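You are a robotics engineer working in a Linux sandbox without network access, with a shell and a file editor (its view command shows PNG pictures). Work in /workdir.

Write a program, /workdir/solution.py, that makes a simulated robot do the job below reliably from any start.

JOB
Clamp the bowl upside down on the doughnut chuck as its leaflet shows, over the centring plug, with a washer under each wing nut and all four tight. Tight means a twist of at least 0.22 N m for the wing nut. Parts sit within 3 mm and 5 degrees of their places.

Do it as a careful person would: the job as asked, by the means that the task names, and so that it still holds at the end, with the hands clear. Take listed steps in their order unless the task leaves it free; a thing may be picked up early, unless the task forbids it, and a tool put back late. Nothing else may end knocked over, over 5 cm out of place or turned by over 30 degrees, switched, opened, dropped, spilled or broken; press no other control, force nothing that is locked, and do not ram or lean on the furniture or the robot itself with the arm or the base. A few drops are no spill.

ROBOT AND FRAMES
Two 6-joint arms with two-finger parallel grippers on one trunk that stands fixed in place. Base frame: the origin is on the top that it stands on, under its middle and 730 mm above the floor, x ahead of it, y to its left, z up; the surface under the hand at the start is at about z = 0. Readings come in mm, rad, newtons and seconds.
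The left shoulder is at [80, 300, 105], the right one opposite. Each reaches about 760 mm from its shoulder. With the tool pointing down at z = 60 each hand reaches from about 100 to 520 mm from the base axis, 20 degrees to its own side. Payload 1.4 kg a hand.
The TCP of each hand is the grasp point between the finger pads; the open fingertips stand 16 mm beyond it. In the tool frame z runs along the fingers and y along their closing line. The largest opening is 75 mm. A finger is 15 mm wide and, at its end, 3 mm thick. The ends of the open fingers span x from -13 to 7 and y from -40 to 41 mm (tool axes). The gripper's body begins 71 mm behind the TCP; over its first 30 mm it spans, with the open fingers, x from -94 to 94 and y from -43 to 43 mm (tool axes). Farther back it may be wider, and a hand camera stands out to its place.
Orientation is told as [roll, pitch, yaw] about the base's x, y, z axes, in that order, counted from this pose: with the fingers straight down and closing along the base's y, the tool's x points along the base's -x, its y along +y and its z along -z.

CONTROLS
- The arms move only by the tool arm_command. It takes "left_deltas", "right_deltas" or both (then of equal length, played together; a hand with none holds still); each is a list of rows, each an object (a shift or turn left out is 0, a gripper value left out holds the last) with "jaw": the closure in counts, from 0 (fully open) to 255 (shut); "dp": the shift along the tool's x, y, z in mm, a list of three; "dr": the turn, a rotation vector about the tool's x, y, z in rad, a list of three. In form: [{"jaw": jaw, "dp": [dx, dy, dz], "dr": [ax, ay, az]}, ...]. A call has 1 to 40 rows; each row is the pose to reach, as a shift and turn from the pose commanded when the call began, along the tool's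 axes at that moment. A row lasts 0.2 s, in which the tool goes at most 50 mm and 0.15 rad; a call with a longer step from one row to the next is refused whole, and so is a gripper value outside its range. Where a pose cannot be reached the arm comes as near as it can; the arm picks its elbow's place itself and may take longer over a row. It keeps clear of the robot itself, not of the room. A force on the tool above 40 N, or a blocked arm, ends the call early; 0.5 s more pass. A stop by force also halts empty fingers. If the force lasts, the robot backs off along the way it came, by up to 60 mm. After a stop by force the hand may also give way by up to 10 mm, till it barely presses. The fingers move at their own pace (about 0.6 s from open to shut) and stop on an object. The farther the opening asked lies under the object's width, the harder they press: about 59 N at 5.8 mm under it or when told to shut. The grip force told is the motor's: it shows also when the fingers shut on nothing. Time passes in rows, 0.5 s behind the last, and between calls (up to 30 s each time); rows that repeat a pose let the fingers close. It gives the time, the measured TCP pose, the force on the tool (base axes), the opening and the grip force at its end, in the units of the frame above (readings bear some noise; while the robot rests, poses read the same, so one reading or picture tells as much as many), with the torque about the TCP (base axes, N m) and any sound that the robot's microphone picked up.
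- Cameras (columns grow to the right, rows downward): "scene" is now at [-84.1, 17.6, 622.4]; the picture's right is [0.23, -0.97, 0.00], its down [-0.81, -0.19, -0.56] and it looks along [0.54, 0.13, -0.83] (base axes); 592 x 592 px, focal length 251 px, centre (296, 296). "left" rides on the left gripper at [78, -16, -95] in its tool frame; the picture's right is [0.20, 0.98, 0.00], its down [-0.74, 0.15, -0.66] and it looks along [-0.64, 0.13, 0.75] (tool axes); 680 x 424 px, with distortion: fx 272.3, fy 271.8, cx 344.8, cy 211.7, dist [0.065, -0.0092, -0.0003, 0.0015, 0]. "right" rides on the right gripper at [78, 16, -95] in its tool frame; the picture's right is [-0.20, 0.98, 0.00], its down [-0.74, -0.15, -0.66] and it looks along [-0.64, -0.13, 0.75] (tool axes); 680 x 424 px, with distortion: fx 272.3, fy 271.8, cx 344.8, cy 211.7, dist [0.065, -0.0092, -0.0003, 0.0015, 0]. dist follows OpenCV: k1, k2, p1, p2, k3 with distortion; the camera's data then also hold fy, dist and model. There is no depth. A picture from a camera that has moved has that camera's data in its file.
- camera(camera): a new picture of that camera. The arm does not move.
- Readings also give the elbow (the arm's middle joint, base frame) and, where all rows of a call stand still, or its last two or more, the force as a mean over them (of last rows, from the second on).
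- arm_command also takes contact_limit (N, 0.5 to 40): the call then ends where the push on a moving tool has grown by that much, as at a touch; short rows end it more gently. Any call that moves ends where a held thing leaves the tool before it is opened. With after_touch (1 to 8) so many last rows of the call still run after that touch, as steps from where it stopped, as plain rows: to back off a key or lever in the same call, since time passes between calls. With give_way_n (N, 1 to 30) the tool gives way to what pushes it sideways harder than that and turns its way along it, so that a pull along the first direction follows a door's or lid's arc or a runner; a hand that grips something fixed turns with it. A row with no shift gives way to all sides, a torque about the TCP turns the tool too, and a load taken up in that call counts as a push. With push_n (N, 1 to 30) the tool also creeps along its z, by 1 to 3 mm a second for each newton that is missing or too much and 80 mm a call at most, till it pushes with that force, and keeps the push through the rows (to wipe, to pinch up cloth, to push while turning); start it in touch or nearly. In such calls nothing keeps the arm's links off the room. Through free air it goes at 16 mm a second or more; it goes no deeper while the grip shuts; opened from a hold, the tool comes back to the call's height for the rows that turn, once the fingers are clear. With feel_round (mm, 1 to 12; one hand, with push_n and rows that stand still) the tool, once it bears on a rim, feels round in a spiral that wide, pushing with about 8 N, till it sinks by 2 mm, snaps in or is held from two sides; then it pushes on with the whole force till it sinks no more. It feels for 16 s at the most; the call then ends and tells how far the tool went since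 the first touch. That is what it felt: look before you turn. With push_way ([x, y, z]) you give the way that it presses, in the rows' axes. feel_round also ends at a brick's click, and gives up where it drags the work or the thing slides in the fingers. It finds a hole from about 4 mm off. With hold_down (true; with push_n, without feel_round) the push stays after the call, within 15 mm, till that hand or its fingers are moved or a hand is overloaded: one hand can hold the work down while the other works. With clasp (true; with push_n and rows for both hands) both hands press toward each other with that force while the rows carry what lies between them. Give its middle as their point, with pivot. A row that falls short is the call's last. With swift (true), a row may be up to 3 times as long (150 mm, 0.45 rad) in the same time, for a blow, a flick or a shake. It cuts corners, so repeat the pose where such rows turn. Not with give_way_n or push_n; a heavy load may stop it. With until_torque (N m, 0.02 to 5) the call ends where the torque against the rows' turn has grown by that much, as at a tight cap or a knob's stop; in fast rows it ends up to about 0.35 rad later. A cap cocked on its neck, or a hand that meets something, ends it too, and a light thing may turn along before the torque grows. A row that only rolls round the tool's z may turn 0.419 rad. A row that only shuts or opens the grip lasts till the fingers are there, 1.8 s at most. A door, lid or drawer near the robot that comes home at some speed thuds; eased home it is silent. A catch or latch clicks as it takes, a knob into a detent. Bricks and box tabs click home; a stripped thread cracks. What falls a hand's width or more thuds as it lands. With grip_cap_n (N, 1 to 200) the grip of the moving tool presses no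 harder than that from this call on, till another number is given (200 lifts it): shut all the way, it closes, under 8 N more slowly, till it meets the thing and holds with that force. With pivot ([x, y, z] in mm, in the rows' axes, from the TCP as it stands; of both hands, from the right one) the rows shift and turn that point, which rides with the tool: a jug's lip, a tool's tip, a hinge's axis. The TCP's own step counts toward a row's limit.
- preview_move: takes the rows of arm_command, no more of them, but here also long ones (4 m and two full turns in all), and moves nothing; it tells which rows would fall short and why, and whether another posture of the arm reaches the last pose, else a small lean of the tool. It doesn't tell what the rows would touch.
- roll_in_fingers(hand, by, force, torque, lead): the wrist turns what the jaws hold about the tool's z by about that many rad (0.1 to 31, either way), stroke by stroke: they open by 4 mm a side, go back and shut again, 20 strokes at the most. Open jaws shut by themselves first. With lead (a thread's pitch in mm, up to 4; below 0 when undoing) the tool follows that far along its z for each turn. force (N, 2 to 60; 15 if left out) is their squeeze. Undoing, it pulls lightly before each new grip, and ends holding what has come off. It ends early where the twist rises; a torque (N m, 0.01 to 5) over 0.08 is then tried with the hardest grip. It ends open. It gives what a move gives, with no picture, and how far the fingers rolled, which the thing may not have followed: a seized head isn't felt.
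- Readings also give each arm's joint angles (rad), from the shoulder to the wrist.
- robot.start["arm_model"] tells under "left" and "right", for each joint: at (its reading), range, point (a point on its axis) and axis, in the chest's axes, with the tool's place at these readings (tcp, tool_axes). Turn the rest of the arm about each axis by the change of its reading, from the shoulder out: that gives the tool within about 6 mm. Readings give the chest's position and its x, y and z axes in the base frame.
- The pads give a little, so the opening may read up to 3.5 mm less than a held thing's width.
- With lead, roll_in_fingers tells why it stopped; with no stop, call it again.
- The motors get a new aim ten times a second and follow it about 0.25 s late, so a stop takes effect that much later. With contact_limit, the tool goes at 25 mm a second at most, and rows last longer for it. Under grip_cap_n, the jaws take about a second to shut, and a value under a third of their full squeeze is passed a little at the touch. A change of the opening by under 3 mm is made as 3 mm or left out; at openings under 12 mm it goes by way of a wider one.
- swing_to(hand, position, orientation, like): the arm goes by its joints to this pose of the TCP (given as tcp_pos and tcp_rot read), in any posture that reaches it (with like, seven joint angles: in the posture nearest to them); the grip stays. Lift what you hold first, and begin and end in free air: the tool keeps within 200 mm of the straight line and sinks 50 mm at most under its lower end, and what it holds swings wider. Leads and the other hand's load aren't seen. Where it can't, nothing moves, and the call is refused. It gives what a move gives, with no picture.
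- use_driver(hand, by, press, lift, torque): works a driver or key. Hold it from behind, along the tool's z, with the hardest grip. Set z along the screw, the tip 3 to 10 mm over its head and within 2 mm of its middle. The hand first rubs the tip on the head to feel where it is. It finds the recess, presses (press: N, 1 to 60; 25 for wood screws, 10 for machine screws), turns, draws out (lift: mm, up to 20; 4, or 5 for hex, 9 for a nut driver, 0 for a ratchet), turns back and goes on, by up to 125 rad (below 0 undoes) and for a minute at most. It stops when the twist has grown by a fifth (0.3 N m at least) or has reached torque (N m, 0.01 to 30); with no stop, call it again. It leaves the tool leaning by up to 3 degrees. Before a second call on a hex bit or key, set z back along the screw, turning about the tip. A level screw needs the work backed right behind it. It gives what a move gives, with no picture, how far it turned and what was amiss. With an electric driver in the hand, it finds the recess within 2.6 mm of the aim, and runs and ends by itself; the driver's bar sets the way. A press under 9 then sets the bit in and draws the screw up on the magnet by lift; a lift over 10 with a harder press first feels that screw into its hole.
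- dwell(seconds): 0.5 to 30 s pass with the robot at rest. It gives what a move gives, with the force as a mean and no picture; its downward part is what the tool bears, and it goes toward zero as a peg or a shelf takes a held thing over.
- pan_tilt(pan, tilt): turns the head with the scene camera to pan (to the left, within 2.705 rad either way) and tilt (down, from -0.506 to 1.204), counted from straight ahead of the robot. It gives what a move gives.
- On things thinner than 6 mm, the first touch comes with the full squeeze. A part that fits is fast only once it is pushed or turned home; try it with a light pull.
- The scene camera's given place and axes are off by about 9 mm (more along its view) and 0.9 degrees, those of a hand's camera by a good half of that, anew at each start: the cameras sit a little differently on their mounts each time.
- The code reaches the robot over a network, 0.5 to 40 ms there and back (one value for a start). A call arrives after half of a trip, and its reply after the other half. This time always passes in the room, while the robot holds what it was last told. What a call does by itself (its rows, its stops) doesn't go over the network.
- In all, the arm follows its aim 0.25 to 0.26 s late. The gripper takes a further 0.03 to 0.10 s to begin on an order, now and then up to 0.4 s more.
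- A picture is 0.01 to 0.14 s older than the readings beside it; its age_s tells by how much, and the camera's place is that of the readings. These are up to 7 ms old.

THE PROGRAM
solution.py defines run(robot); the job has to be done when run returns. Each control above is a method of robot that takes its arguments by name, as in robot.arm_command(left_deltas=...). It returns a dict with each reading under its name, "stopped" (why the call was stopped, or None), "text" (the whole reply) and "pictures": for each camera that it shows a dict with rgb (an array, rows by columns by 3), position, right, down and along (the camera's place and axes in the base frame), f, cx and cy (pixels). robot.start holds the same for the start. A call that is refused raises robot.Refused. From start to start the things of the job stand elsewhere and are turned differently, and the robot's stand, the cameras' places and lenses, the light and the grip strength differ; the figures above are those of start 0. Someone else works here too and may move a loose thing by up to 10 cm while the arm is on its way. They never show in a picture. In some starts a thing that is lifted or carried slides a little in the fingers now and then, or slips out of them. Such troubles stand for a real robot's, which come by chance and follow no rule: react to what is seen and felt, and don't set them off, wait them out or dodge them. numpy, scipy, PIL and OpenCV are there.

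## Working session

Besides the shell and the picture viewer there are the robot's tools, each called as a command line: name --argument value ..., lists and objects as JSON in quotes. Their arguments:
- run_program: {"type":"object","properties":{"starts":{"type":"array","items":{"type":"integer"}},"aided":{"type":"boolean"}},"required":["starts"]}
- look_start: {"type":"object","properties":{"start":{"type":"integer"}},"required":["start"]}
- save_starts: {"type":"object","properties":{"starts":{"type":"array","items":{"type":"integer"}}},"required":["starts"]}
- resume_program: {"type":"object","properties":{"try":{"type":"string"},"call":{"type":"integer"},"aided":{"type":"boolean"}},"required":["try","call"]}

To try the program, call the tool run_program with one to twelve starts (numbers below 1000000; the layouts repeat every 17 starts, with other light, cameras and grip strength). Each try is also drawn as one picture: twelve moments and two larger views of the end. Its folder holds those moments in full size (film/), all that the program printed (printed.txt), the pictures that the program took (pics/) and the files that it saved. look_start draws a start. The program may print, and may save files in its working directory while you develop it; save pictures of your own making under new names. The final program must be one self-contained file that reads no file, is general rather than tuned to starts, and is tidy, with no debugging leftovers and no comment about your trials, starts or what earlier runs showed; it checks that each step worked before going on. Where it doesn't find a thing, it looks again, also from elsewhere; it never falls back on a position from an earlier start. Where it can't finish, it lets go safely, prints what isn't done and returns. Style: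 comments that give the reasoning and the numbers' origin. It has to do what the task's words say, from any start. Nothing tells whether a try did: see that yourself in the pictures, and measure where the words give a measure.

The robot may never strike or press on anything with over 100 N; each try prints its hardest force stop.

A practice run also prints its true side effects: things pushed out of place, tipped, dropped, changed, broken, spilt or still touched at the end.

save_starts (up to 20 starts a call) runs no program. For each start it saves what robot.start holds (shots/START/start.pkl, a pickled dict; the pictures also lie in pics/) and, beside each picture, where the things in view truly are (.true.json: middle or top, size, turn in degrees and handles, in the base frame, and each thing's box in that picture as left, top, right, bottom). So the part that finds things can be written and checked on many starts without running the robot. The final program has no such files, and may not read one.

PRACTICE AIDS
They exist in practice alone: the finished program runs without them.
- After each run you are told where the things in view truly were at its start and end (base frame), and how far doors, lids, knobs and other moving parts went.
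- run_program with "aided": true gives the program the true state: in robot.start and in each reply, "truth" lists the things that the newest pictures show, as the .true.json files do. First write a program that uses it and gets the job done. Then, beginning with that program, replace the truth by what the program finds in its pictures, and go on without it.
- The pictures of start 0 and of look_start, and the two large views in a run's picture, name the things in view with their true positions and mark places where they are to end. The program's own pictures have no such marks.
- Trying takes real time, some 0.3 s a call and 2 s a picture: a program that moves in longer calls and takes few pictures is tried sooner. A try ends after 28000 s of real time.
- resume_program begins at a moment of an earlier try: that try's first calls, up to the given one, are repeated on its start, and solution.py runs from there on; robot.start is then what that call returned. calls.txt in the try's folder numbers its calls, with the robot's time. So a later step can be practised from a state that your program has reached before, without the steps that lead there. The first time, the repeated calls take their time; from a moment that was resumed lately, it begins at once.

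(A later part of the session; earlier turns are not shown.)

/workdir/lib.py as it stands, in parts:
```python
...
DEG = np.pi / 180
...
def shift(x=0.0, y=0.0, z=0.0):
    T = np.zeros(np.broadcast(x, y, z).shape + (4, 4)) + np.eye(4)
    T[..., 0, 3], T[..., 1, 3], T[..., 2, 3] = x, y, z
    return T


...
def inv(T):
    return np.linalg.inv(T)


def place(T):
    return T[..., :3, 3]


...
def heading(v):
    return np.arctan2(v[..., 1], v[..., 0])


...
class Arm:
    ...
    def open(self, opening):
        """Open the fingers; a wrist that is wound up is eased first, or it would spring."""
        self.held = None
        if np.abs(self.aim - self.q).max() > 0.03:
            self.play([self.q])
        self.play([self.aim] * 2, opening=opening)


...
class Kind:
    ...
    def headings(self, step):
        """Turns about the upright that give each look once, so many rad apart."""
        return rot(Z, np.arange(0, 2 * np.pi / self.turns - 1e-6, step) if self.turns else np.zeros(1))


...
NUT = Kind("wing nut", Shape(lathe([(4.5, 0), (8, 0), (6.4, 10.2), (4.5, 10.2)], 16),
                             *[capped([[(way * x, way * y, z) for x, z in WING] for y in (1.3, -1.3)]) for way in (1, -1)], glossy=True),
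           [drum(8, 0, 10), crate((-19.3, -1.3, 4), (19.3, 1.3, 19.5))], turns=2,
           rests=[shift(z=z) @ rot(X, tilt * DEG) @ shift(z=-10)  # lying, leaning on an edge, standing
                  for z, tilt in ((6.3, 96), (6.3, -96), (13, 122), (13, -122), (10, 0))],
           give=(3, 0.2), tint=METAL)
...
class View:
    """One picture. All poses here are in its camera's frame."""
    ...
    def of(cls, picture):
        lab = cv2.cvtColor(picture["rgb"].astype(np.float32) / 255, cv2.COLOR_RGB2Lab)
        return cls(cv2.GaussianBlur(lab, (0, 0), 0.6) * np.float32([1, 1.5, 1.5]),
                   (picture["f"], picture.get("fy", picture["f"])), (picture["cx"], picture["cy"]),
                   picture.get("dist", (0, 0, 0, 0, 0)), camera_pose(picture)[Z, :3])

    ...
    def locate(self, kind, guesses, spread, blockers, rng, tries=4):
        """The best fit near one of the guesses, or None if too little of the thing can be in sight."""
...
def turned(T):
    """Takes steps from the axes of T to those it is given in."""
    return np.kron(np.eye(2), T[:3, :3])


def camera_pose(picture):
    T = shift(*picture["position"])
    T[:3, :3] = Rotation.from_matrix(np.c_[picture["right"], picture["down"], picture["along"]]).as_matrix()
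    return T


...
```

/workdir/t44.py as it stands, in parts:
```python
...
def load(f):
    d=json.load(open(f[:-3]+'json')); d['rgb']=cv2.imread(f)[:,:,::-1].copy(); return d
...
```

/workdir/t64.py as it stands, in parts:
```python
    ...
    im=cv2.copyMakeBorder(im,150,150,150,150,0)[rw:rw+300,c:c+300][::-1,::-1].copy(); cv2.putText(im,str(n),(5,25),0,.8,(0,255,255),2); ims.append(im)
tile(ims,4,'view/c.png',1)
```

View /workdir/runs/076_start200/film.png

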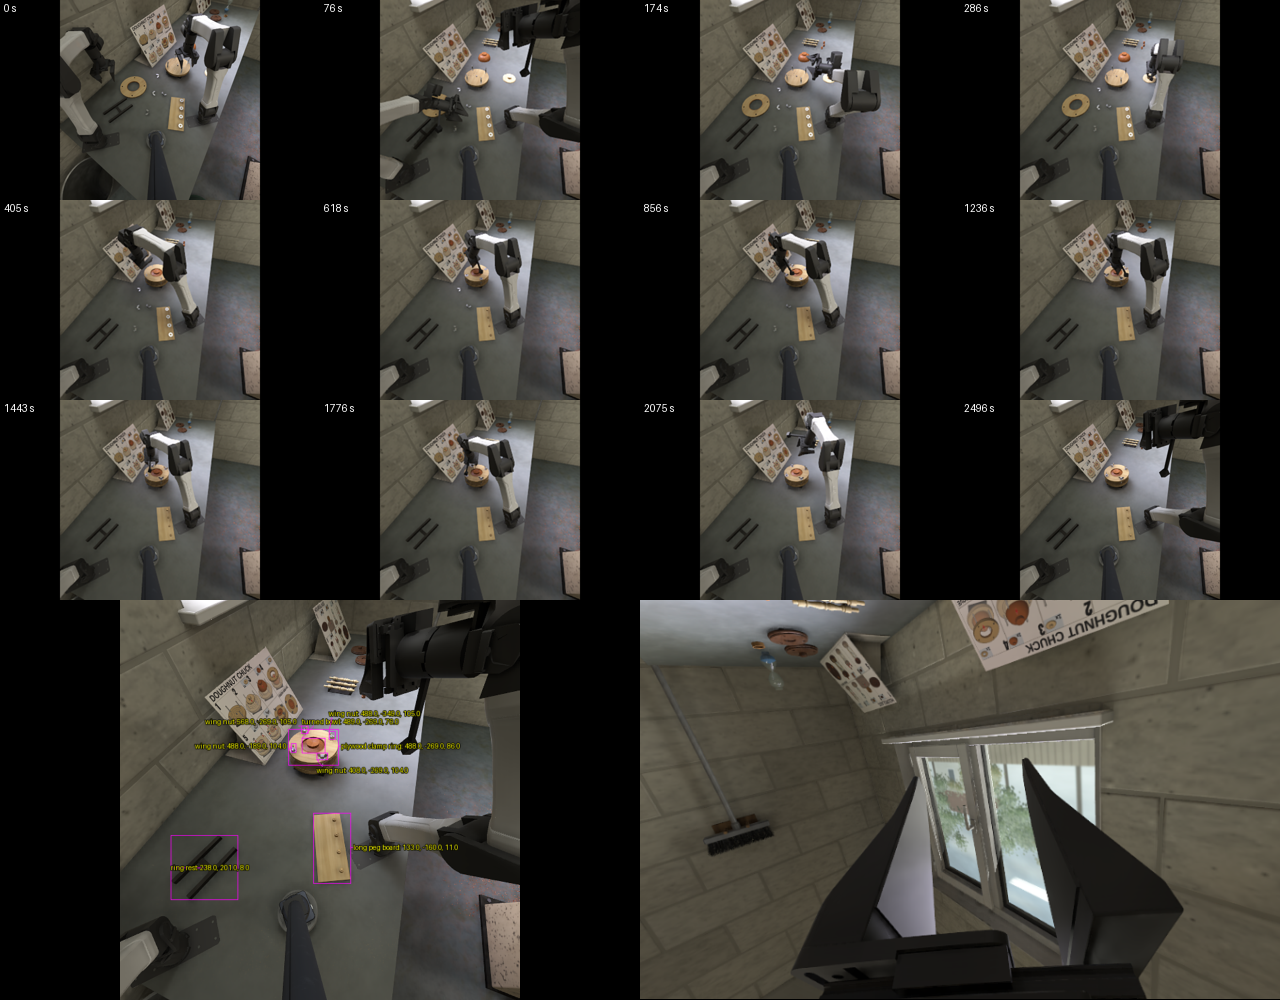

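```bash
cd /workdir; ls runs/076_start200 runs/076_start200/film; ls runs/076_start200/pics | wc -l; ls runs/076_start200/pics | tail -5; tail -5 runs/076_start200/calls.txt; cat harness.py; cat dev_full.py
```

```text
runs/076_start200:
calls.txt
film
film.png
pics
printed.txt
solution.py

runs/076_start200/film:
00_0s.png
01_76s.png
02_174s.png
03_286s.png
04_405s.png
05_618s.png
06_856s.png
07_1236s.png
08_1443s.png
09_1776s.png
10_2075s.png
11_2496s.png
456
958_right.png
986_right.json
986_right.png
988_right.json
988_right.png
1545 2489.4 s arm_command
1546 2490.5 s arm_command
1547 2491.8 s arm_command
1548 2491.8 s camera
1549 2496.2 s arm_command
"""Development wrapper: counts calls, checkpoints state, draws fits, compares with the truth."""
import types,sys,os,time,pickle,io,traceback; sys.path.insert(0,'/workdir')
import lib; from vis import *
cv2.setNumThreads(1)
NAMED={k:v for k,v in vars(lib).items() if isinstance(v,Kind)}
class Rec:
    def __init__(s,robot,n=0): s._r=robot;s.start=robot.start;s.n=n;s.last=robot.start;s.Refused=robot.Refused;s.truth=[];s.pic=None;s.t=0
    def __getattr__(s,name):
        if name.startswith('_'): raise AttributeError
        def f(**k):
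            if s.n>LIMIT: raise SystemError('too many calls')
            r=getattr(s._r,name)(**k);s.n+=1;s.t=r.get('time_s',s.t)
            if 'left_tcp_pos' in r: s.last=r
            if name=='camera': s.pic=r['pictures'][k['camera']];s.truth=r.get('truth',[])
            x=[l for l in r['text'].split('\n') if l and not l.startswith(('left_','right_','chest','head','time_s','stops so')) and 'joints allow' not in l]
            if name!='camera' and x: log('  >',x,r.get('left_joint angles'),r.get('right_joint angles'))
            return r
        return f
RB=None; QUIET=False; LIMIT=1500
def log(*a):
    with open('log.txt','a') as f: print(RB.n if RB else '',*a,file=f)
def say(*a): log(*a); print(RB.n,*a)
class Pk(pickle.Pickler):
    def persistent_id(s,o):
        if isinstance(o,Rec): return 'robot'
        if isinstance(o,Kind): return next(k for k,v in NAMED.items() if v is o)
        if o is FLAT: return 'FLAT'
def save(job,path):
    with open(path,'wb') as f: Pk(f).dump(job)
def restore(path,robot=None):
    class U(pickle.Unpickler):
        def persistent_load(s,i): return robot if i=='robot' else getattr(lib,i)
    j=U(open(path,'rb')).load()
    for a in getattr(j,'arms',{}).values(): a.__dict__.setdefault('adrift',False)
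    return j
def centre(t): return apply(t.pose,[[0,0,next((h for k,h in KINDS.values() if k is t.kind),0)]])[0]
def versus(t,truth):
    c=[u for u in truth if KINDS.get(u['name'],(0,))[0] is t.kind]
    if not c: return None
    u=min(c,key=lambda u:np.linalg.norm(centre(t)-u['centre'])); return centre(t)-u['centre'],u
def wrapm(cls,name,before=None,after=None):
    f=getattr(cls,name)
    def g(s,*a,**k):
        if before: before(s,*a,**k)
        r=f(s,*a,**k)
        if after: after(s,r,*a,**k)
        return r
    setattr(cls,name,g)
def hook(robot,n=0):
    global RB; RB=Rec(robot,n); os.makedirs('st',exist_ok=True)
    def shot_before(s,arm=None): s._state=None
    def looked(s,shot,arm=None):
        im=bgr(RB.pic,2)
        for t in s.things:
            if t in shot.fits: draw(im,shot.view,t.kind,shot.fits[t].pose,s.blockers(shot,t),sc=2,n=300)
            elif t.misses: draw(im,shot.view,t.kind,inv(s.camera(shot))@t.pose,s.blockers(shot,t),(0,0,255),sc=2,n=100)
        cv2.imwrite(f'st/{RB.n:04d}.jpg',im[::-1,::-1] if arm else im,[1,80])
        log('look',shot.eye.name,*[f'{t.kind.name[:5]} {f.merit:.2f}' for t,f in shot.fits.items()],'| miss',*[t.kind.name[:5] for t in s.things if t.misses])
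    wrapm(Survey,'look',after=looked)
    def preshoot(s,arm=None): pickle.dump(None,io.BytesIO()); save(s,'st/tmp.pkl')
    def shotdone(s,shot,arm=None): os.rename('st/tmp.pkl',f'st/{RB.n:04d}.pkl'); pickle.dump((pack(RB.pic),RB.truth),open(f'st/{RB.n:04d}.pic','wb'))
    wrapm(Lookout,'shoot',preshoot,shotdone)
    wrapm(Survey,'adopt',after=lambda s,t,shot,kind,fit:log('adopt',kind.name,f'{fit.merit:.2f}',centre(t)))
    wrapm(Survey,'lose',before=lambda s,t:say('lose',t.kind.name,centre(t)))
    wrapm(Survey,'find',before=lambda s,k:log('find',k.name))
    wrapm(Survey,'search_further',before=lambda s,k:log('search',k.name))
    wrapm(Survey,'look_closely',before=lambda s,k,p,*a:log('close look',k.name,place(p)))
    def P(T): return f'{place(T)} lean {180-tilt_of(T)/DEG:.0f}'
    def planned(s,leg,things,g): say('plan rake',leg.kind.name,leg.move) if isinstance(leg,Rake) else say('plan push',leg.arm.side,leg.thing.kind.name,P(leg.thing.pose@leg.start),P(leg.thing.pose@leg.end),leg.move) if isinstance(leg,Push) else log('plan',leg.arm.side,leg.thing.kind.name,P(leg.thing.pose@leg.take@leg.grasp),'w',leg.width,'->',None if leg.put is None else (P(leg.put@leg.grasp),f'tilt {tilt_of(leg.put)/DEG:.0f}'))
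    wrapm(Planner,'plan',after=planned)
    wrapm(Hands,'push',after=lambda s,r,leg:say('pushed',[centre(t)-centre(leg.thing) for t in s.all_of(leg.thing.kind)[-1:]]))
    wrapm(Hands,'rake',before=lambda s,leg:setattr(s,'_c',centre(s.all_of(leg.kind)[0])),after=lambda s,r,leg:(say('raked',s._c,[centre(t)-s._c for t in s.all_of(leg.kind)]),mark(s,'raked')))
    wrapm(Arm,'shut',after=lambda a,r,f:log('shut',r,a.squeeze,P(a.pose)))
    wrapm(Arm,'settle',before=lambda a,*x,**k:setattr(a,'_n',RB.n),after=lambda a,r,*x,**k:log(f'settle in {RB.n-a._n}','ADRIFT'*int(a.adrift)))
    def inhand(s,shot,arm):
        d=gap(arm._h,arm.hold); u=types.SimpleNamespace(kind=arm.held,pose=arm.pose@arm.hold); v=versus(u,RB.truth)
        log('in hand',d[:3],d[3:]/DEG,'vs truth',v and v[0]); path=f'st/{RB.n:04d}.jpg'; im=np.ascontiguousarray(cv2.imread(path)[::-1,::-1])
        draw(im,shot.view,arm.held,inv(shot.eye.on_tool(arm.errors))@arm.hold,shot.robot[:1],(255,255,0),2,300); cv2.imwrite(path,im[::-1,::-1],[1,80])
    wrapm(Hands,'look_in_hand',before=lambda s,a:setattr(a,'_h',a.hold.copy()),after=inhand)
    wrapm(Job,'lower',after=lambda s,r,a,t,h:log(f'lower to {h} stays {s.height(a,t)-h:.1f}',a.exerted(place(a.hold))))
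    wrapm(Job,'rub',after=lambda s,r,a,t,w:log('rub',w,place(inv(t)@a.pose@a.hold)-TOUCH[a.held]*UP))
    def seated(s,r,kind,at=0):
        t=s.things[-1]; v=versus(t,RB.truth); say('seated',kind.name,place(inv(s.chuck.pose)@t.pose),f'tilt {tilt_of(t.pose)/DEG:.1f}',v and (v[0],v[1]['tilt']))
    wrapm(Job,'seat',after=seated)
    def driven(s,r,at):
        n=s.nut_on(at); v=n and versus(n,RB.truth); (log if QUIET else say)('drive',STUDS.index(at),f"{r[0]/DEG:.0f}",r[1],n and f'z {n.pose[2,3]:.1f} yaw {heading(n.pose[:3,0])/DEG:.0f} seen {len(n.sights)}',v and (v[1]['centre'][2],v[1]['yaw']))
    wrapm(Clamping,"pull_up",after=driven)
    def spun(s,r,n,at,halves):
        v=versus(n,RB.truth); a=next(a for a in s.arms.values() if not parked(a)); (log if QUIET else say)('spin',STUDS.index(at),halves,r,a.side,f'lean {180-tilt_of(a.pose)/DEG:.0f} z {n._z:.1f} -> {n.guess[2,3]:.1f} {n.pose[2,3]:.1f} yaw {heading(n.guess[:3,0])/DEG:.0f} {heading(n.pose[:3,0])/DEG:.0f} seen {len(n.sights)}',v and (v[1]['centre'][2],v[1]['yaw']))
    wrapm(Clamping,'spin',before=lambda s,n,*a:setattr(n,'_z',n.pose[2,3]),after=spun)
    def shoved(s,r,n,at,*a): v=versus(n,RB.truth); log('shove',STUDS.index(at),f'{r[0]/DEG:.0f}',r[1],f'yaw {n._h:.0f} -> {heading(n.pose[:3,0])/DEG:.0f} seen {len(n.sights)}',v and (v[1]['centre'][2],v[1]['yaw']))
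    wrapm(Clamping,'shove',before=lambda s,n,at,*a:setattr(n,'_h',heading(n.pose[:3,0])/DEG),after=shoved)
    wrapm(Clamping,'force_down',after=lambda s,r,at:(say('forced',STUDS.index(at),r,[s.nut_on(a).pose[2,3].round(1) for a in STUDS if s.nut_on(a)]),mark(s,'forced')))
    def followed(a,r,*x,**k):
        if sys._getframe(2).f_code.co_name in('shove','rake'): log('  push',np.round(k.get('force',0),1),'read',a.force,'exerted',a.exerted((0,0,TIP)).round(1),'tip',apply(a.pose,[(0,0,TIP)])[0].round(1),P(a.pose))
    wrapm(Arm,'follow',after=followed)
    wrapm(Clamping,'turn',after=lambda s,r,a,p,angle,**k:log(f'  turn {angle/DEG:.0f} twist {a.twist:.2f} {-a.exerted(place(a.hold))[3]:.2f} z {place(a.pose@a.hold)[2]:.1f}',P(a.pose)))
    wrapm(Clamping,'stroke',after=lambda s,r,a,p,angle:log(f'stroke {a.side} {angle/DEG:.0f} -> {r[1]/DEG:.0f} z {r[0][2,3]:.1f} twist {a.twist:.2f} {-a.exerted(place(a.hold))[3]:.2f} w {a.width}'))
    wrapm(Clamping,'reach_nut',after=lambda s,r,*a:log('reach',r[0].side,'turn',r[2],'lean',LEANS[r[3]]))
    return RB
class Replay:
    """Stands in for the robot at a stored shot."""
    def __init__(s,run,n): s.pic,s.truth=pickle.load(open(f'/workdir/runs/{run}/st/{n:04d}.pic','rb')); s.pic=unpack(s.pic)
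    def camera(s,camera): return {'pictures':{camera:s.pic}}
def at_shot(run,n):
    r=Replay(run,n); j=restore(f'/workdir/runs/{run}/st/{n:04d}.pkl',r); out=[a for a in j.arms.values() if not parked(a)]
    return j,(out[0] if out and r.pic['rgb'].shape[0]!=592 else None),r
def mark(j,tag=''): save(j,f'st/mark{RB.n}.pkl'); say('MARK',tag,f'robot {RB.t:.0f}s')
def go(j,first=0,last=99):
    """Runs the job's steps with a mark after each."""
    for k,(name,*step) in list(enumerate(j.steps()))[first:last]:
        t=time.process_time()
        try: j.persist(*step)
        except Exception: say('FAILED',k,name,traceback.format_exc()[-500:]); save(j,'st/fail.pkl'); return False
        save(j,f'st/mark{RB.n}.pkl'); log('MARK next',k+1,'after',name,f'robot {RB.t:.0f}s cpu {time.process_time()-t:.0f}s')
    say(f'FINISHED robot {RB.t:.0f}s cpu {time.process_time():.0f}s'); return True
def resume(robot,run,n):
    rb=hook(robot,n); j=restore(f'/workdir/runs/{run}/st/mark{n}.pkl',rb); l,r=j.arms.values(); l.other,r.other=r,l; return j
_init=Setback.__init__
NSET=[0,99]
def _si(s,*a):
    _init(s,*a); RB and say('SETBACK',str(a[0])[:90]); NSET[0]+=1
    if NSET[0]>NSET[1]: raise SystemError('too many setbacks')
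Setback.__init__=_si
PLAYS=[]
def _pb(a,postures,*x,**k): a._b=(a.q.copy(),a.aim.copy())
def _pa(a,r,postures,*x,**k):
    if RB: pickle.dump((RB.n,a.side,*a._b,np.array(postures)[-2:],a.aim.copy(),a.q.copy(),a.strain(a.q),sys._getframe(2).f_code.co_name),open('plays.pkl','ab'))
wrapm(Arm,'play',_pb,_pa)
def plays(run):
    f=open(f'/workdir/runs/{run}/plays.pkl','rb'); out=[]
    while f.peek(1): out.append(pickle.load(f))
    return out
import sys; sys.path.insert(0,'/workdir')
from harness import *
import harness; harness.QUIET=True; harness.LIMIT=1900; harness.NSET[1]=16
def run(robot): go(Worker(hook(robot)))
```

```bash
cd /workdir; cat runs/076_start200/pics/986_right.json | head -c 700; echo; python3 - <<'EOF'
import json,glob,numpy as np
R='runs/076_start200'
calls=[l.split() for l in open(R+'/calls.txt')]
fs=sorted(glob.glob(R+'/pics/*.json'),key=lambda f:int(f.split('/')[-1].split('_')[0]))
prev=0
for f in fs:
    n=int(f.split('/')[-1].split('_')[0])
    if n<700: prev=n; continue
    d=json.load(open(f)); d=d.get('camera',d) if isinstance(d.get('camera'),dict) else d
    try:
        Rm=np.c_[d['right'],d['down'],d['along']]; p=np.array(d['position'])
    except Exception as e: print(d.keys()); break
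    M=np.c_[[-0.20,0.98,0],[-0.74,-0.15,-0.66],[-0.64,-0.13,0.75]]
    T=Rm@M.T; tcp=p-T@[78,16,-95]; tip=tcp+16*T[:,2]
    print(n,n-prev,calls[n-1][1],f.split('_')[-1][:1],tip.round(0),'lean',round(np.degrees(np.arccos(-T[2,2]))),end=' | ' if fs.index(f)%2 else '\n'); prev=n
EOF
```

```text
{"position": [569.5, -272.8, 288.0], "right": [-0.851, -0.2804, -0.444], "down": [-0.4735, 0.7753, 0.418], "along": [0.2269, 0.566, -0.7926], "f": 272.3, "cx": 344.8, "cy": 211.7, "fy": 271.8, "dist": [0.065, -0.0092, -0.0003, 0.0015, 0], "model": "radial", "age_s": 0.042}
716 24 1460.6 r [ 410. -265.  135.] lean 16 | 718 2 1463.6 r [ 572. -266.  135.] lean 38
749 31 1506.0 r [ 609. -323.  155.] lean 31 | 751 2 1508.2 r [ 573. -269.  135.] lean 30
764 13 1526.9 r [ 573. -272.  133.] lean 30 | 767 3 1529.2 l [ 487. -193.  153.] lean 72
779 12 1542.5 l [ 482. -192.  146.] lean 71 | 784 5 1547.6 r [ 491. -344.  134.] lean 23
807 23 1577.9 r [ 492. -352.  135.] lean 24 | 810 3 1583.0 r [ 409. -267.  138.] lean 16
825 15 1599.6 r [ 410. -267.  135.] lean 15 | 827 2 1602.4 r [ 575. -270.  136.] lean 38
854 27 1628.4 r [ 601. -195.  188.] lean 27 | 856 2 1631.1 r [ 575. -267.  139.] lean 31
858 2 1632.5 r [ 574. -268.  133.] lean 30 | 871 13 1643.8 r [ 574. -271.  135.] lean 30
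873 2 1646.2 r [ 489. -185.  139.] lean 40 | 902 29 1687.0 r [ 495. -195.  139.] lean 39
904 2 1692.1 r [ 494. -346.  136.] lean 31 | 922 18 1713.5 r [ 493. -347.  133.] lean 30
924 2 1715.0 r [ 572. -271.  132.] lean 38 | 947 23 1744.6 r [ 598. -188.  174.] lean 30
949 2 1747.1 r [ 572. -265.  133.] lean 31 | 956 7 1757.7 r [ 602. -199.  177.] lean 26
958 2 1759.2 r [ 571. -267.  133.] lean 38 | 986 28 1792.3 r [ 606. -206.  175.] lean 30
988 2 1793.8 r [ 573. -268.  133.] lean 30 | 1003 15 1816.4 r [ 572. -272.  137.] lean 31
1005 2 1818.0 r [ 585. -352.  182.] lean 30 | 1007 2 1819.5 r [ 546. -266.  124.] lean 54
1019 12 1832.2 r [ 546. -259.  111.] lean 52 | 1021 2 1833.6 r [ 627. -329.  180.] lean 37
1023 2 1835.0 r [ 573. -271.  135.] lean 38 | 1051 28 1871.2 r [ 618. -205.  185.] lean 33
1053 2 1873.2 r [ 574. -269.  137.] lean 38 | 1067 14 1887.4 r [ 572. -272.  133.] lean 38
1069 2 1888.7 r [ 572. -271.  132.] lean 38 | 1091 22 1918.3 r [ 620. -343.  182.] lean 32
1093 2 1920.1 r [ 573. -268.  138.] lean 31 | 1110 17 1947.3 r [ 572. -271.  135.] lean 30
1112 2 1950.6 r [ 573. -270.  136.] lean 31 | 1124 12 1965.0 r [ 573. -273.  134.] lean 31
1126 2 1966.9 r [ 596. -339.  184.] lean 37 | 1128 2 1972.4 r [ 573. -271.  135.] lean 38
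1152 24 2001.4 r [ 568. -306.  163.] lean 22 | 1154 2 2003.8 r [ 571. -265.  134.] lean 38
1156 2 2005.7 r [ 573. -270.  135.] lean 30 | 1166 10 2015.5 r [ 572. -270.  137.] lean 30
1168 2 2021.2 r [ 569. -336.  172.] lean 24 | 1170 2 2024.0 r [ 575. -271.  135.] lean 39
1172 2 2025.6 r [ 574. -270.  134.] lean 38 | 1198 26 2061.0 r [ 591. -348.  180.] lean 31
1200 2 2062.4 r [ 571. -268.  131.] lean 29 | 1202 2 2063.9 r [ 574. -268.  131.] lean 30
1211 9 2070.6 r [ 572. -271.  133.] lean 30 | 1213 2 2075.0 r [ 571. -271.  127.] lean 37
1237 24 2108.8 r [ 584. -319.  185.] lean 28 | 1239 2 2111.5 r [ 572. -272.  132.] lean 38
1251 12 2130.6 r [ 571. -271.  134.] lean 38 | 1253 2 2132.2 r [ 545. -267.  122.] lean 57
1267 14 2147.2 r [ 573. -225.  117.] lean 57 | 1270 3 2154.1 r [ 586. -329.  189.] lean 26
1272 2 2158.4 r [ 570. -264.  136.] lean 39 | 1274 2 2161.0 r [ 574. -272.  132.] lean 38
1302 28 2190.9 r [ 575. -332.  185.] lean 23 | 1304 2 2194.0 r [ 572. -270.  135.] lean 38
1328 24 2224.7 r [ 583. -332.  169.] lean 21 | 1330 2 2227.2 r [ 572. -268.  134.] lean 30
1346 16 2246.5 r [ 573. -271.  136.] lean 31 | 1348 2 2248.1 r [ 573. -271.  135.] lean 38
1373 25 2277.7 r [ 607. -218.  166.] lean 33 | 1375 2 2279.6 r [ 572. -269.  133.] lean 30
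1389 14 2297.5 r [ 574. -271.  137.] lean 31 | 1391 2 2299.4 r [ 574. -270.  136.] lean 39
1418 27 2328.5 r [ 630. -228.  165.] lean 36 | 1420 2 2333.3 r [ 573. -269.  134.] lean 30
1435 15 2347.9 r [ 572. -271.  133.] lean 30 | 1437 2 2351.4 r [ 574. -271.  135.] lean 31
1446 9 2366.9 r [ 571. -272.  135.] lean 31 | 1448 2 2368.3 r [ 545. -264.  122.] lean 53
1462 14 2389.9 r [ 545. -258.  110.] lean 52 | 1464 2 2392.8 r [ 618. -339.  179.] lean 35
1466 2 2394.9 r [ 574. -271.  138.] lean 38 | 1478 12 2406.7 r [ 572. -271.  135.] lean 38
1480 2 2408.1 r [ 545. -267.  124.] lean 57 | 1492 12 2423.1 r [ 581. -210.  116.] lean 57
1494 2 2424.6 r [ 615. -334.  169.] lean 36 | 1496 2 2426.0 r [ 573. -272.  135.] lean 38
1516 20 2452.9 r [ 590. -345.  195.] lean 29 | 1518 2 2458.1 r [ 572. -269.  134.] lean 31
1534 16 2475.0 r [ 572. -271.  136.] lean 30 | 1536 2 2478.6 r [ 574. -271.  135.] lean 38Traceback (most recent call last):
  File "<stdin>", line 15, in <module>
IndexError: list index out of range
```

```bash
cd /workdir; cat > pv.py <<'EOF'
"""pv.py RUN x y z half n... : crops round a base-frame point from the hand pictures of a final-file run"""
import json,glob,sys,cv2,numpy as np
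R='runs/'+sys.argv[1]; P=np.array(sys.argv[2:5],float); h=int(sys.argv[5]); out=[]
for n in sys.argv[6:]:
    f=glob.glob(f'{R}/pics/{int(n):03d}_*.json')[0]; d=json.load(open(f)); im=cv2.imread(f[:-4]+'png')
    c=np.array([d['right'],d['down'],d['along']])@(P-d['position']); u,v=(d['f']*c[:2]/c[2]+[d['cx'],d['cy']])
    im=cv2.getRectSubPix(im,(2*h,2*h),(float(u),float(v)))[::-1,::-1]; im=cv2.resize(im,(256,256),interpolation=cv2.INTER_CUBIC)
    cv2.putText(im,n,(4,16),0,0.55,(0,255,255),1); out.append(im)
while len(out)%5: out.append(out[0]*0)
cv2.imwrite('view/c.png',np.vstack([np.hstack(out[i:i+5]) for i in range(0,len(out),5)]))
EOF
python3 pv.py 076_start200 568 -269 105 55 718 751 764 827 858 871 924 949 958 988 1003 1023 1053 1067 1110 1124 1166 1211 1251 1346 1389 1435 1478 1534 1548
```

```text
Traceback (most recent call last):
  File "/workdir/pv.py", line 5, in <module>
    f=glob.glob(f'{R}/pics/{int(n):03d}_*.json')[0]; d=json.load(open(f)); im=cv2.imread(f[:-4]+'png')
      ~~~~~~~~~~~~~~~~~~~~~~~~~~~~~~~~~~~~~~~~~~^^^
IndexError: list index out of range
```

View /workdir/view/c.png

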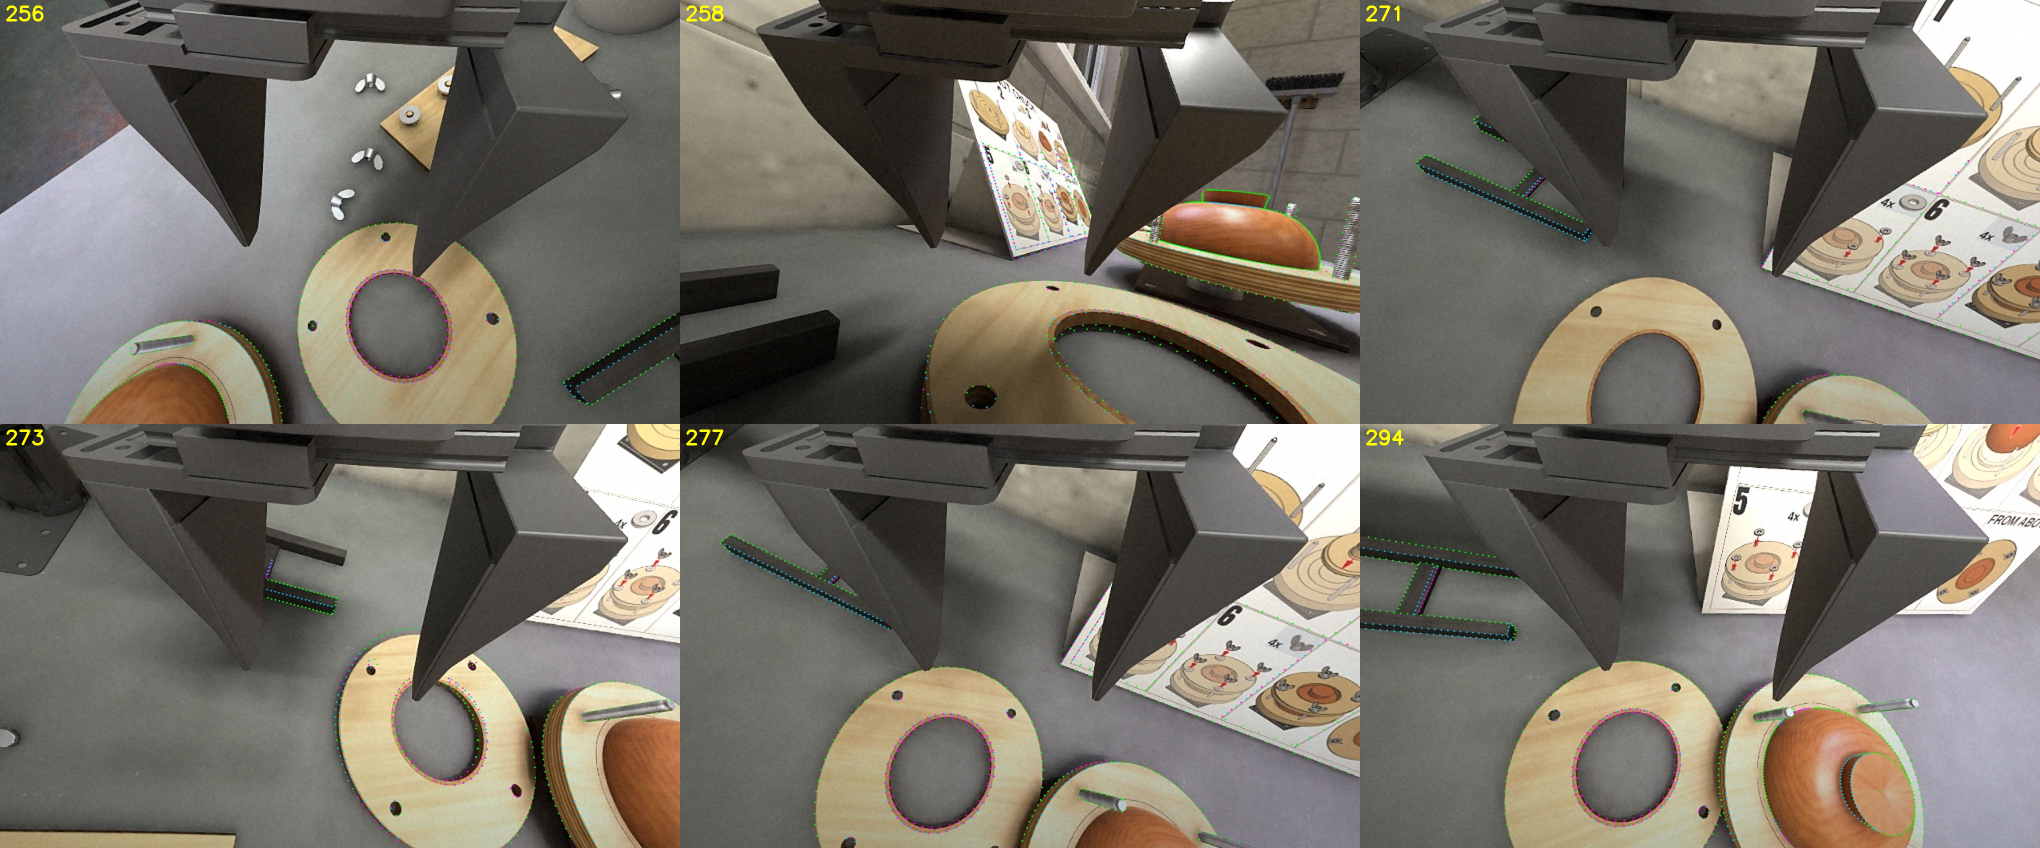

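```bash
cd /workdir; ls runs/076_start200/pics | sort -n | tail -6; python3 pv.py 076_start200 568 -269 105 55 718 751 764 827 858 871 924 949 958 988 1003 1023 1053 1067 1110 1124 1166 1211 1251 1346 1389 1435 1478 1534 $(ls runs/076_start200/pics | sort -n | tail -1 | cut -d_ -f1)
```

```text
1594_right.json
1594_right.png
1596_right.json
1596_right.png
1608_right.json
1608_right.png
```

View /workdir/view/c.png

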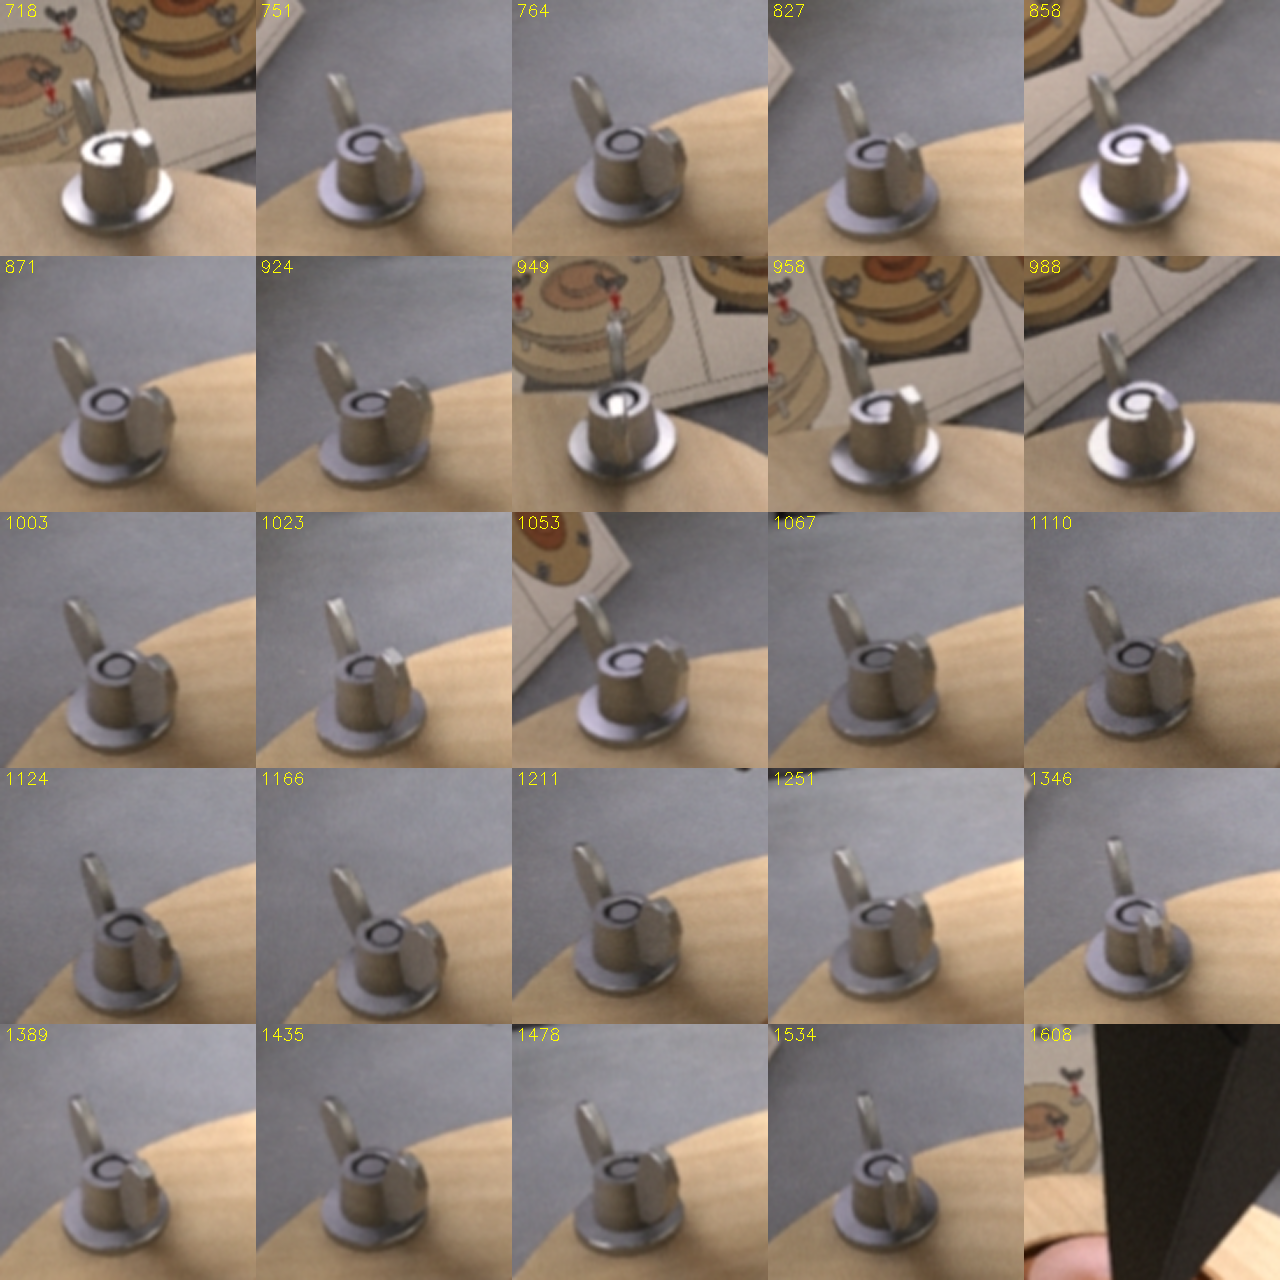

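```bash
cd /workdir; cat > ph.py <<'EOF'
"""ph.py RUN x y from to: heading of the nut on that stud in each hand picture of a final-file run"""
import json,glob,sys,cv2,numpy as np
from lib import *
R='runs/'+sys.argv[1]; x,y,a,b=map(float,sys.argv[2:6]); rng=np.random.default_rng(0); prev=0; k=0
for f in sorted(glob.glob(R+'/pics/*.json'),key=lambda f:int(f.split('/')[-1].split('_')[0])):
    n=int(f.split('/')[-1].split('_')[0]); d=json.load(open(f)); dn=n-prev; prev=n
    if not a<=n<=b or 'scene' in f: continue
    s=1 if 'right' in f else -1
    C=camera_pose(d); M=np.c_[[-0.20*s,0.98,0],[-0.74,-0.15*s,-0.66],[-0.64,-0.13*s,0.75]]; T=C[:3,:3]@M.T; tip=place(C)-T@[78,16*s,-111]
    d['rgb']=cv2.imread(f[:-4]+'png')[...,::-1]; v=View.of(d); back=inv(C)
    sp=turned(back)@np.diag(np.array([6,6,4,.04,.04,.12])**2)@turned(back).T
    fit=v.locate(NUT,[back@shift(x,y,94)@r for r in NUT.headings(0.26)],sp,[],rng,6) if np.hypot(tip[0]-x,tip[1]-y)<95 else None
    k+=1
    print(f'{n} +{dn:2d} tip {tip.round(0)} lean {np.degrees(np.arccos(-T[2,2])):.0f} hand {heading(T[:,1])/DEG:.0f}',f'nut {heading((C@fit.pose)[:3,0])/DEG%180:.0f} m {fit.merit:.2f}' if fit else '')
EOF
python3 ph.py 076_start200 568 -269 640 1700
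```

```text
640 + 2 tip [ 392. -291.  122.] lean 15 hand 99 
646 + 6 tip [ 392. -292.  123.] lean 15 hand 99 
648 + 2 tip [ 490. -188.  132.] lean 30 hand 128 
663 +15 tip [ 492. -194.  135.] lean 31 hand 39 
665 + 2 tip [ 492. -345.  135.] lean 23 hand 108 
690 +25 tip [ 492. -351.  135.] lean 24 hand 33 
692 + 2 tip [ 410. -267.  138.] lean 16 hand 140 
716 +24 tip [ 410. -265.  135.] lean 16 hand 141 
718 + 2 tip [ 572. -266.  135.] lean 38 hand 119 nut 43 m 0.52
749 +31 tip [ 609. -323.  155.] lean 31 hand -12 nut 173 m 0.72
751 + 2 tip [ 573. -269.  135.] lean 30 hand 68 nut 173 m 0.51
764 +13 tip [ 573. -272.  133.] lean 30 hand 53 nut 168 m 0.49
767 + 3 tip [ 487. -193.  153.] lean 72 hand 40 
779 +12 tip [ 482. -192.  146.] lean 71 hand -5 
784 + 5 tip [ 491. -344.  134.] lean 23 hand 108 
807 +23 tip [ 492. -352.  135.] lean 24 hand 33 
810 + 3 tip [ 409. -267.  138.] lean 16 hand 143 
825 +15 tip [ 410. -267.  135.] lean 15 hand 119 
827 + 2 tip [ 575. -270.  136.] lean 38 hand 65 nut 169 m 0.48
854 +27 tip [ 601. -195.  188.] lean 27 hand -147 nut 15 m 0.74
856 + 2 tip [ 575. -267.  139.] lean 31 hand 106 nut 14 m 0.56
858 + 2 tip [ 574. -268.  133.] lean 30 hand 89 nut 15 m 0.55
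871 +13 tip [ 574. -271.  135.] lean 30 hand 59 nut 178 m 0.49
873 + 2 tip [ 489. -185.  139.] lean 40 hand 172 
902 +29 tip [ 495. -195.  139.] lean 39 hand 47 
904 + 2 tip [ 494. -346.  136.] lean 31 hand 107 
922 +18 tip [ 493. -347.  133.] lean 30 hand 70 
924 + 2 tip [ 572. -271.  132.] lean 38 hand 60 nut 177 m 0.43
947 +23 tip [ 598. -188.  174.] lean 30 hand -144 nut 31 m 0.72
949 + 2 tip [ 572. -265.  133.] lean 31 hand 129 nut 31 m 0.47
956 + 7 tip [ 602. -199.  177.] lean 26 hand -152 nut 35 m 0.74
958 + 2 tip [ 571. -267.  133.] lean 38 hand 110 nut 41 m 0.39
986 +28 tip [ 606. -206.  175.] lean 30 hand -150 nut 18 m 0.74
988 + 2 tip [ 573. -268.  133.] lean 30 hand 92 nut 17 m 0.54
1003 +15 tip [ 572. -272.  137.] lean 31 hand 48 nut 163 m 0.46
1005 + 2 tip [ 585. -352.  182.] lean 30 hand -24 nut 163 m 0.71
1007 + 2 tip [ 546. -266.  124.] lean 54 hand 74 nut 90 m 0.32
1019 +12 tip [ 546. -259.  111.] lean 52 hand 72 nut 105 m 0.21
1021 + 2 tip [ 627. -329.  180.] lean 37 hand -3 nut 160 m 0.71
1023 + 2 tip [ 573. -271.  135.] lean 38 hand 56 nut 161 m 0.46
1051 +28 tip [ 618. -205.  185.] lean 33 hand -150 nut 12 m 0.74
1053 + 2 tip [ 574. -269.  137.] lean 38 hand 76 nut 10 m 0.47
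1067 +14 tip [ 572. -272.  133.] lean 38 hand 46 nut 159 m 0.44
1069 + 2 tip [ 572. -271.  132.] lean 38 hand 54 nut 159 m 0.47
1091 +22 tip [ 620. -343.  182.] lean 32 hand 2 nut 22 m 0.74
1093 + 2 tip [ 573. -268.  138.] lean 31 hand 96 nut 22 m 0.55
1110 +17 tip [ 572. -271.  135.] lean 30 hand 52 nut 167 m 0.45
1112 + 2 tip [ 573. -270.  136.] lean 31 hand 62 nut 166 m 0.44
1124 +12 tip [ 573. -273.  134.] lean 31 hand 48 nut 154 m 0.44
1126 + 2 tip [ 596. -339.  184.] lean 37 hand -36 nut 155 m 0.72
1128 + 2 tip [ 573. -271.  135.] lean 38 hand 49 nut 154 m 0.43
1152 +24 tip [ 568. -306.  163.] lean 22 hand -25 nut 168 m 0.64
1154 + 2 tip [ 571. -265.  134.] lean 38 hand 125 nut 169 m 0.42
1156 + 2 tip [ 573. -270.  135.] lean 30 hand 63 nut 168 m 0.46
1166 +10 tip [ 572. -270.  137.] lean 31 hand 49 nut 165 m 0.49
1168 + 2 tip [ 569. -336.  172.] lean 24 hand -33 nut 165 m 0.68
1170 + 2 tip [ 575. -271.  135.] lean 39 hand 49 nut 165 m 0.45
1172 + 2 tip [ 574. -270.  134.] lean 38 hand 60 nut 164 m 0.45
1198 +26 tip [ 591. -348.  180.] lean 31 hand -16 nut 8 m 0.72
1200 + 2 tip [ 571. -268.  131.] lean 29 hand 103 nut 7 m 0.51
1202 + 2 tip [ 574. -268.  131.] lean 30 hand 82 nut 8 m 0.54
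1211 + 9 tip [ 572. -271.  133.] lean 30 hand 53 nut 166 m 0.44
1213 + 2 tip [ 571. -271.  127.] lean 37 hand 56 nut 167 m 0.38
1237 +24 tip [ 584. -319.  185.] lean 28 hand -27 nut 163 m 0.69
1239 + 2 tip [ 572. -272.  132.] lean 38 hand 58 nut 163 m 0.44
1251 +12 tip [ 571. -271.  134.] lean 38 hand 43 nut 154 m 0.42
1253 + 2 tip [ 545. -267.  122.] lean 57 hand 99 nut 155 m 0.37
1267 +14 tip [ 573. -225.  117.] lean 57 hand 99 nut 154 m 0.46
1270 + 3 tip [ 586. -329.  189.] lean 26 hand -19 nut 154 m 0.71
1272 + 2 tip [ 570. -264.  136.] lean 39 hand 148 nut 151 m 0.42
1274 + 2 tip [ 573. -272.  132.] lean 38 hand 51 nut 154 m 0.41
1302 +28 tip [ 575. -332.  184.] lean 23 hand -22 nut 163 m 0.69
1304 + 2 tip [ 572. -270.  135.] lean 38 hand 59 nut 163 m 0.48
1328 +24 tip [ 583. -332.  169.] lean 21 hand -16 nut 15 m 0.73
1330 + 2 tip [ 572. -268.  134.] lean 30 hand 90 nut 15 m 0.49
1346 +16 tip [ 573. -271.  136.] lean 31 hand 62 nut 157 m 0.44
1348 + 2 tip [ 573. -271.  135.] lean 38 hand 52 nut 157 m 0.44
1373 +25 tip [ 607. -218.  166.] lean 33 hand -140 nut 9 m 0.75
1375 + 2 tip [ 572. -269.  133.] lean 30 hand 84 nut 9 m 0.53
1389 +14 tip [ 574. -271.  137.] lean 31 hand 54 nut 160 m 0.45
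1391 + 2 tip [ 574. -270.  136.] lean 39 hand 56 nut 160 m 0.44
1418 +27 tip [ 630. -228.  165.] lean 36 hand -155 nut 11 m 0.78
1420 + 2 tip [ 573. -269.  134.] lean 30 hand 86 nut 10 m 0.55
1435 +15 tip [ 572. -271.  133.] lean 30 hand 56 nut 169 m 0.42
1437 + 2 tip [ 574. -271.  135.] lean 31 hand 64 nut 169 m 0.45
1446 + 9 tip [ 571. -272.  135.] lean 31 hand 49 nut 164 m 0.48
1448 + 2 tip [ 545. -264.  122.] lean 53 hand 73 nut 164 m 0.31
1462 +14 tip [ 545. -258.  110.] lean 52 hand 71 nut 119 m 0.20
1464 + 2 tip [ 618. -339.  179.] lean 35 hand -9 nut 162 m 0.73
1466 + 2 tip [ 574. -271.  138.] lean 38 hand 58 nut 162 m 0.45
1478 +12 tip [ 572. -271.  135.] lean 38 hand 43 nut 154 m 0.48
1480 + 2 tip [ 545. -267.  124.] lean 57 hand 99 nut 154 m 0.38
1492 +12 tip [ 581. -210.  116.] lean 57 hand 99 nut 155 m 0.44
1494 + 2 tip [ 615. -334.  169.] lean 36 hand -14 nut 154 m 0.72
1496 + 2 tip [ 573. -272.  135.] lean 38 hand 49 nut 154 m 0.43
1516 +20 tip [ 590. -345.  195.] lean 29 hand -21 nut 20 m 0.72
1518 + 2 tip [ 572. -269.  134.] lean 31 hand 105 nut 20 m 0.50
1534 +16 tip [ 572. -271.  136.] lean 30 hand 62 nut 155 m 0.41
1536 + 2 tip [ 574. -271.  135.] lean 38 hand 59 nut 155 m 0.46
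1561 +25 tip [ 572. -265.  134.] lean 39 hand 119 nut 111 m 0.51
1566 + 5 tip [ 487. -193.  153.] lean 79 hand 61 
1577 +11 tip [ 487. -193.  152.] lean 80 hand 48 
1580 + 3 tip [ 492. -346.  137.] lean 23 hand 78 
1594 +14 tip [ 490. -348.  135.] lean 22 hand 62 
1596 + 2 tip [ 407. -269.  136.] lean 9 hand 129 
1608 +12 tip [ 408. -269.  134.] lean 8 hand 121 
```

```bash
cd /workdir; for d in runs/*_start*; do s=${d##*start}; if [ $((s%17)) = 13 ]; then echo $d $(ls $d/st/mark* 2>/dev/null | xargs -n1 basename 2>/dev/null | tr '\n' ' '); fi; done; cat t77.py; grep -l "slipped off" runs/0[5-7]*/log.txt | while read f; do echo $f $(grep -c "slipped off" $f); done
```

```text
runs/018_start30
runs/038_start30 mark103.pkl mark139.pkl mark185.pkl mark218.pkl mark22.pkl mark237.pkl mark43.pkl mark6.pkl
runs/042_start30 mark1276.pkl mark1279.pkl mark131.pkl mark161.pkl mark181.pkl mark203.pkl mark21.pkl mark225.pkl mark249.pkl mark366.pkl mark37.pkl mark487.pkl mark586.pkl mark6.pkl mark698.pkl mark96.pkl
runs/043_start30
runs/046_start30 mark292.pkl
runs/047_start30
runs/048_start30
runs/049_start30
runs/050_start30
runs/051_start30
runs/054_start30
runs/076_start200
import re,glob,sys
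for f in sorted(glob.glob('runs/0[67]*/log.txt')):
    out=[];tw=[]
    for l in open(f):
        m=re.match(r'\d+   turn (-?\d+) twist (\S+) (\S+)',l)
        if m and int(m[1])>0: tw.append(min(float(m[2]),float(m[3])-.07))
        if re.match(r'\d+ (spin|shove|MARK next)',l): tw=[]
        m=re.match(r'\d+ drive (\d) (-?\d+) (\w+)',l)
        if m: out.append(f"{m[1]}:{m[2]}{m[3][0]}"+(f"({tw[-1]:.2f})" if tw and m[3]=='False' else '')); tw=[]
    if out: print(f[5:16],' '.join(out[:22]))
runs/070_start46/log.txt 1
runs/071_start51/log.txt 3
runs/074_start66/log.txt 1
runs/074_start90/log.txt 2
runs/075_start68/log.txt 3
```

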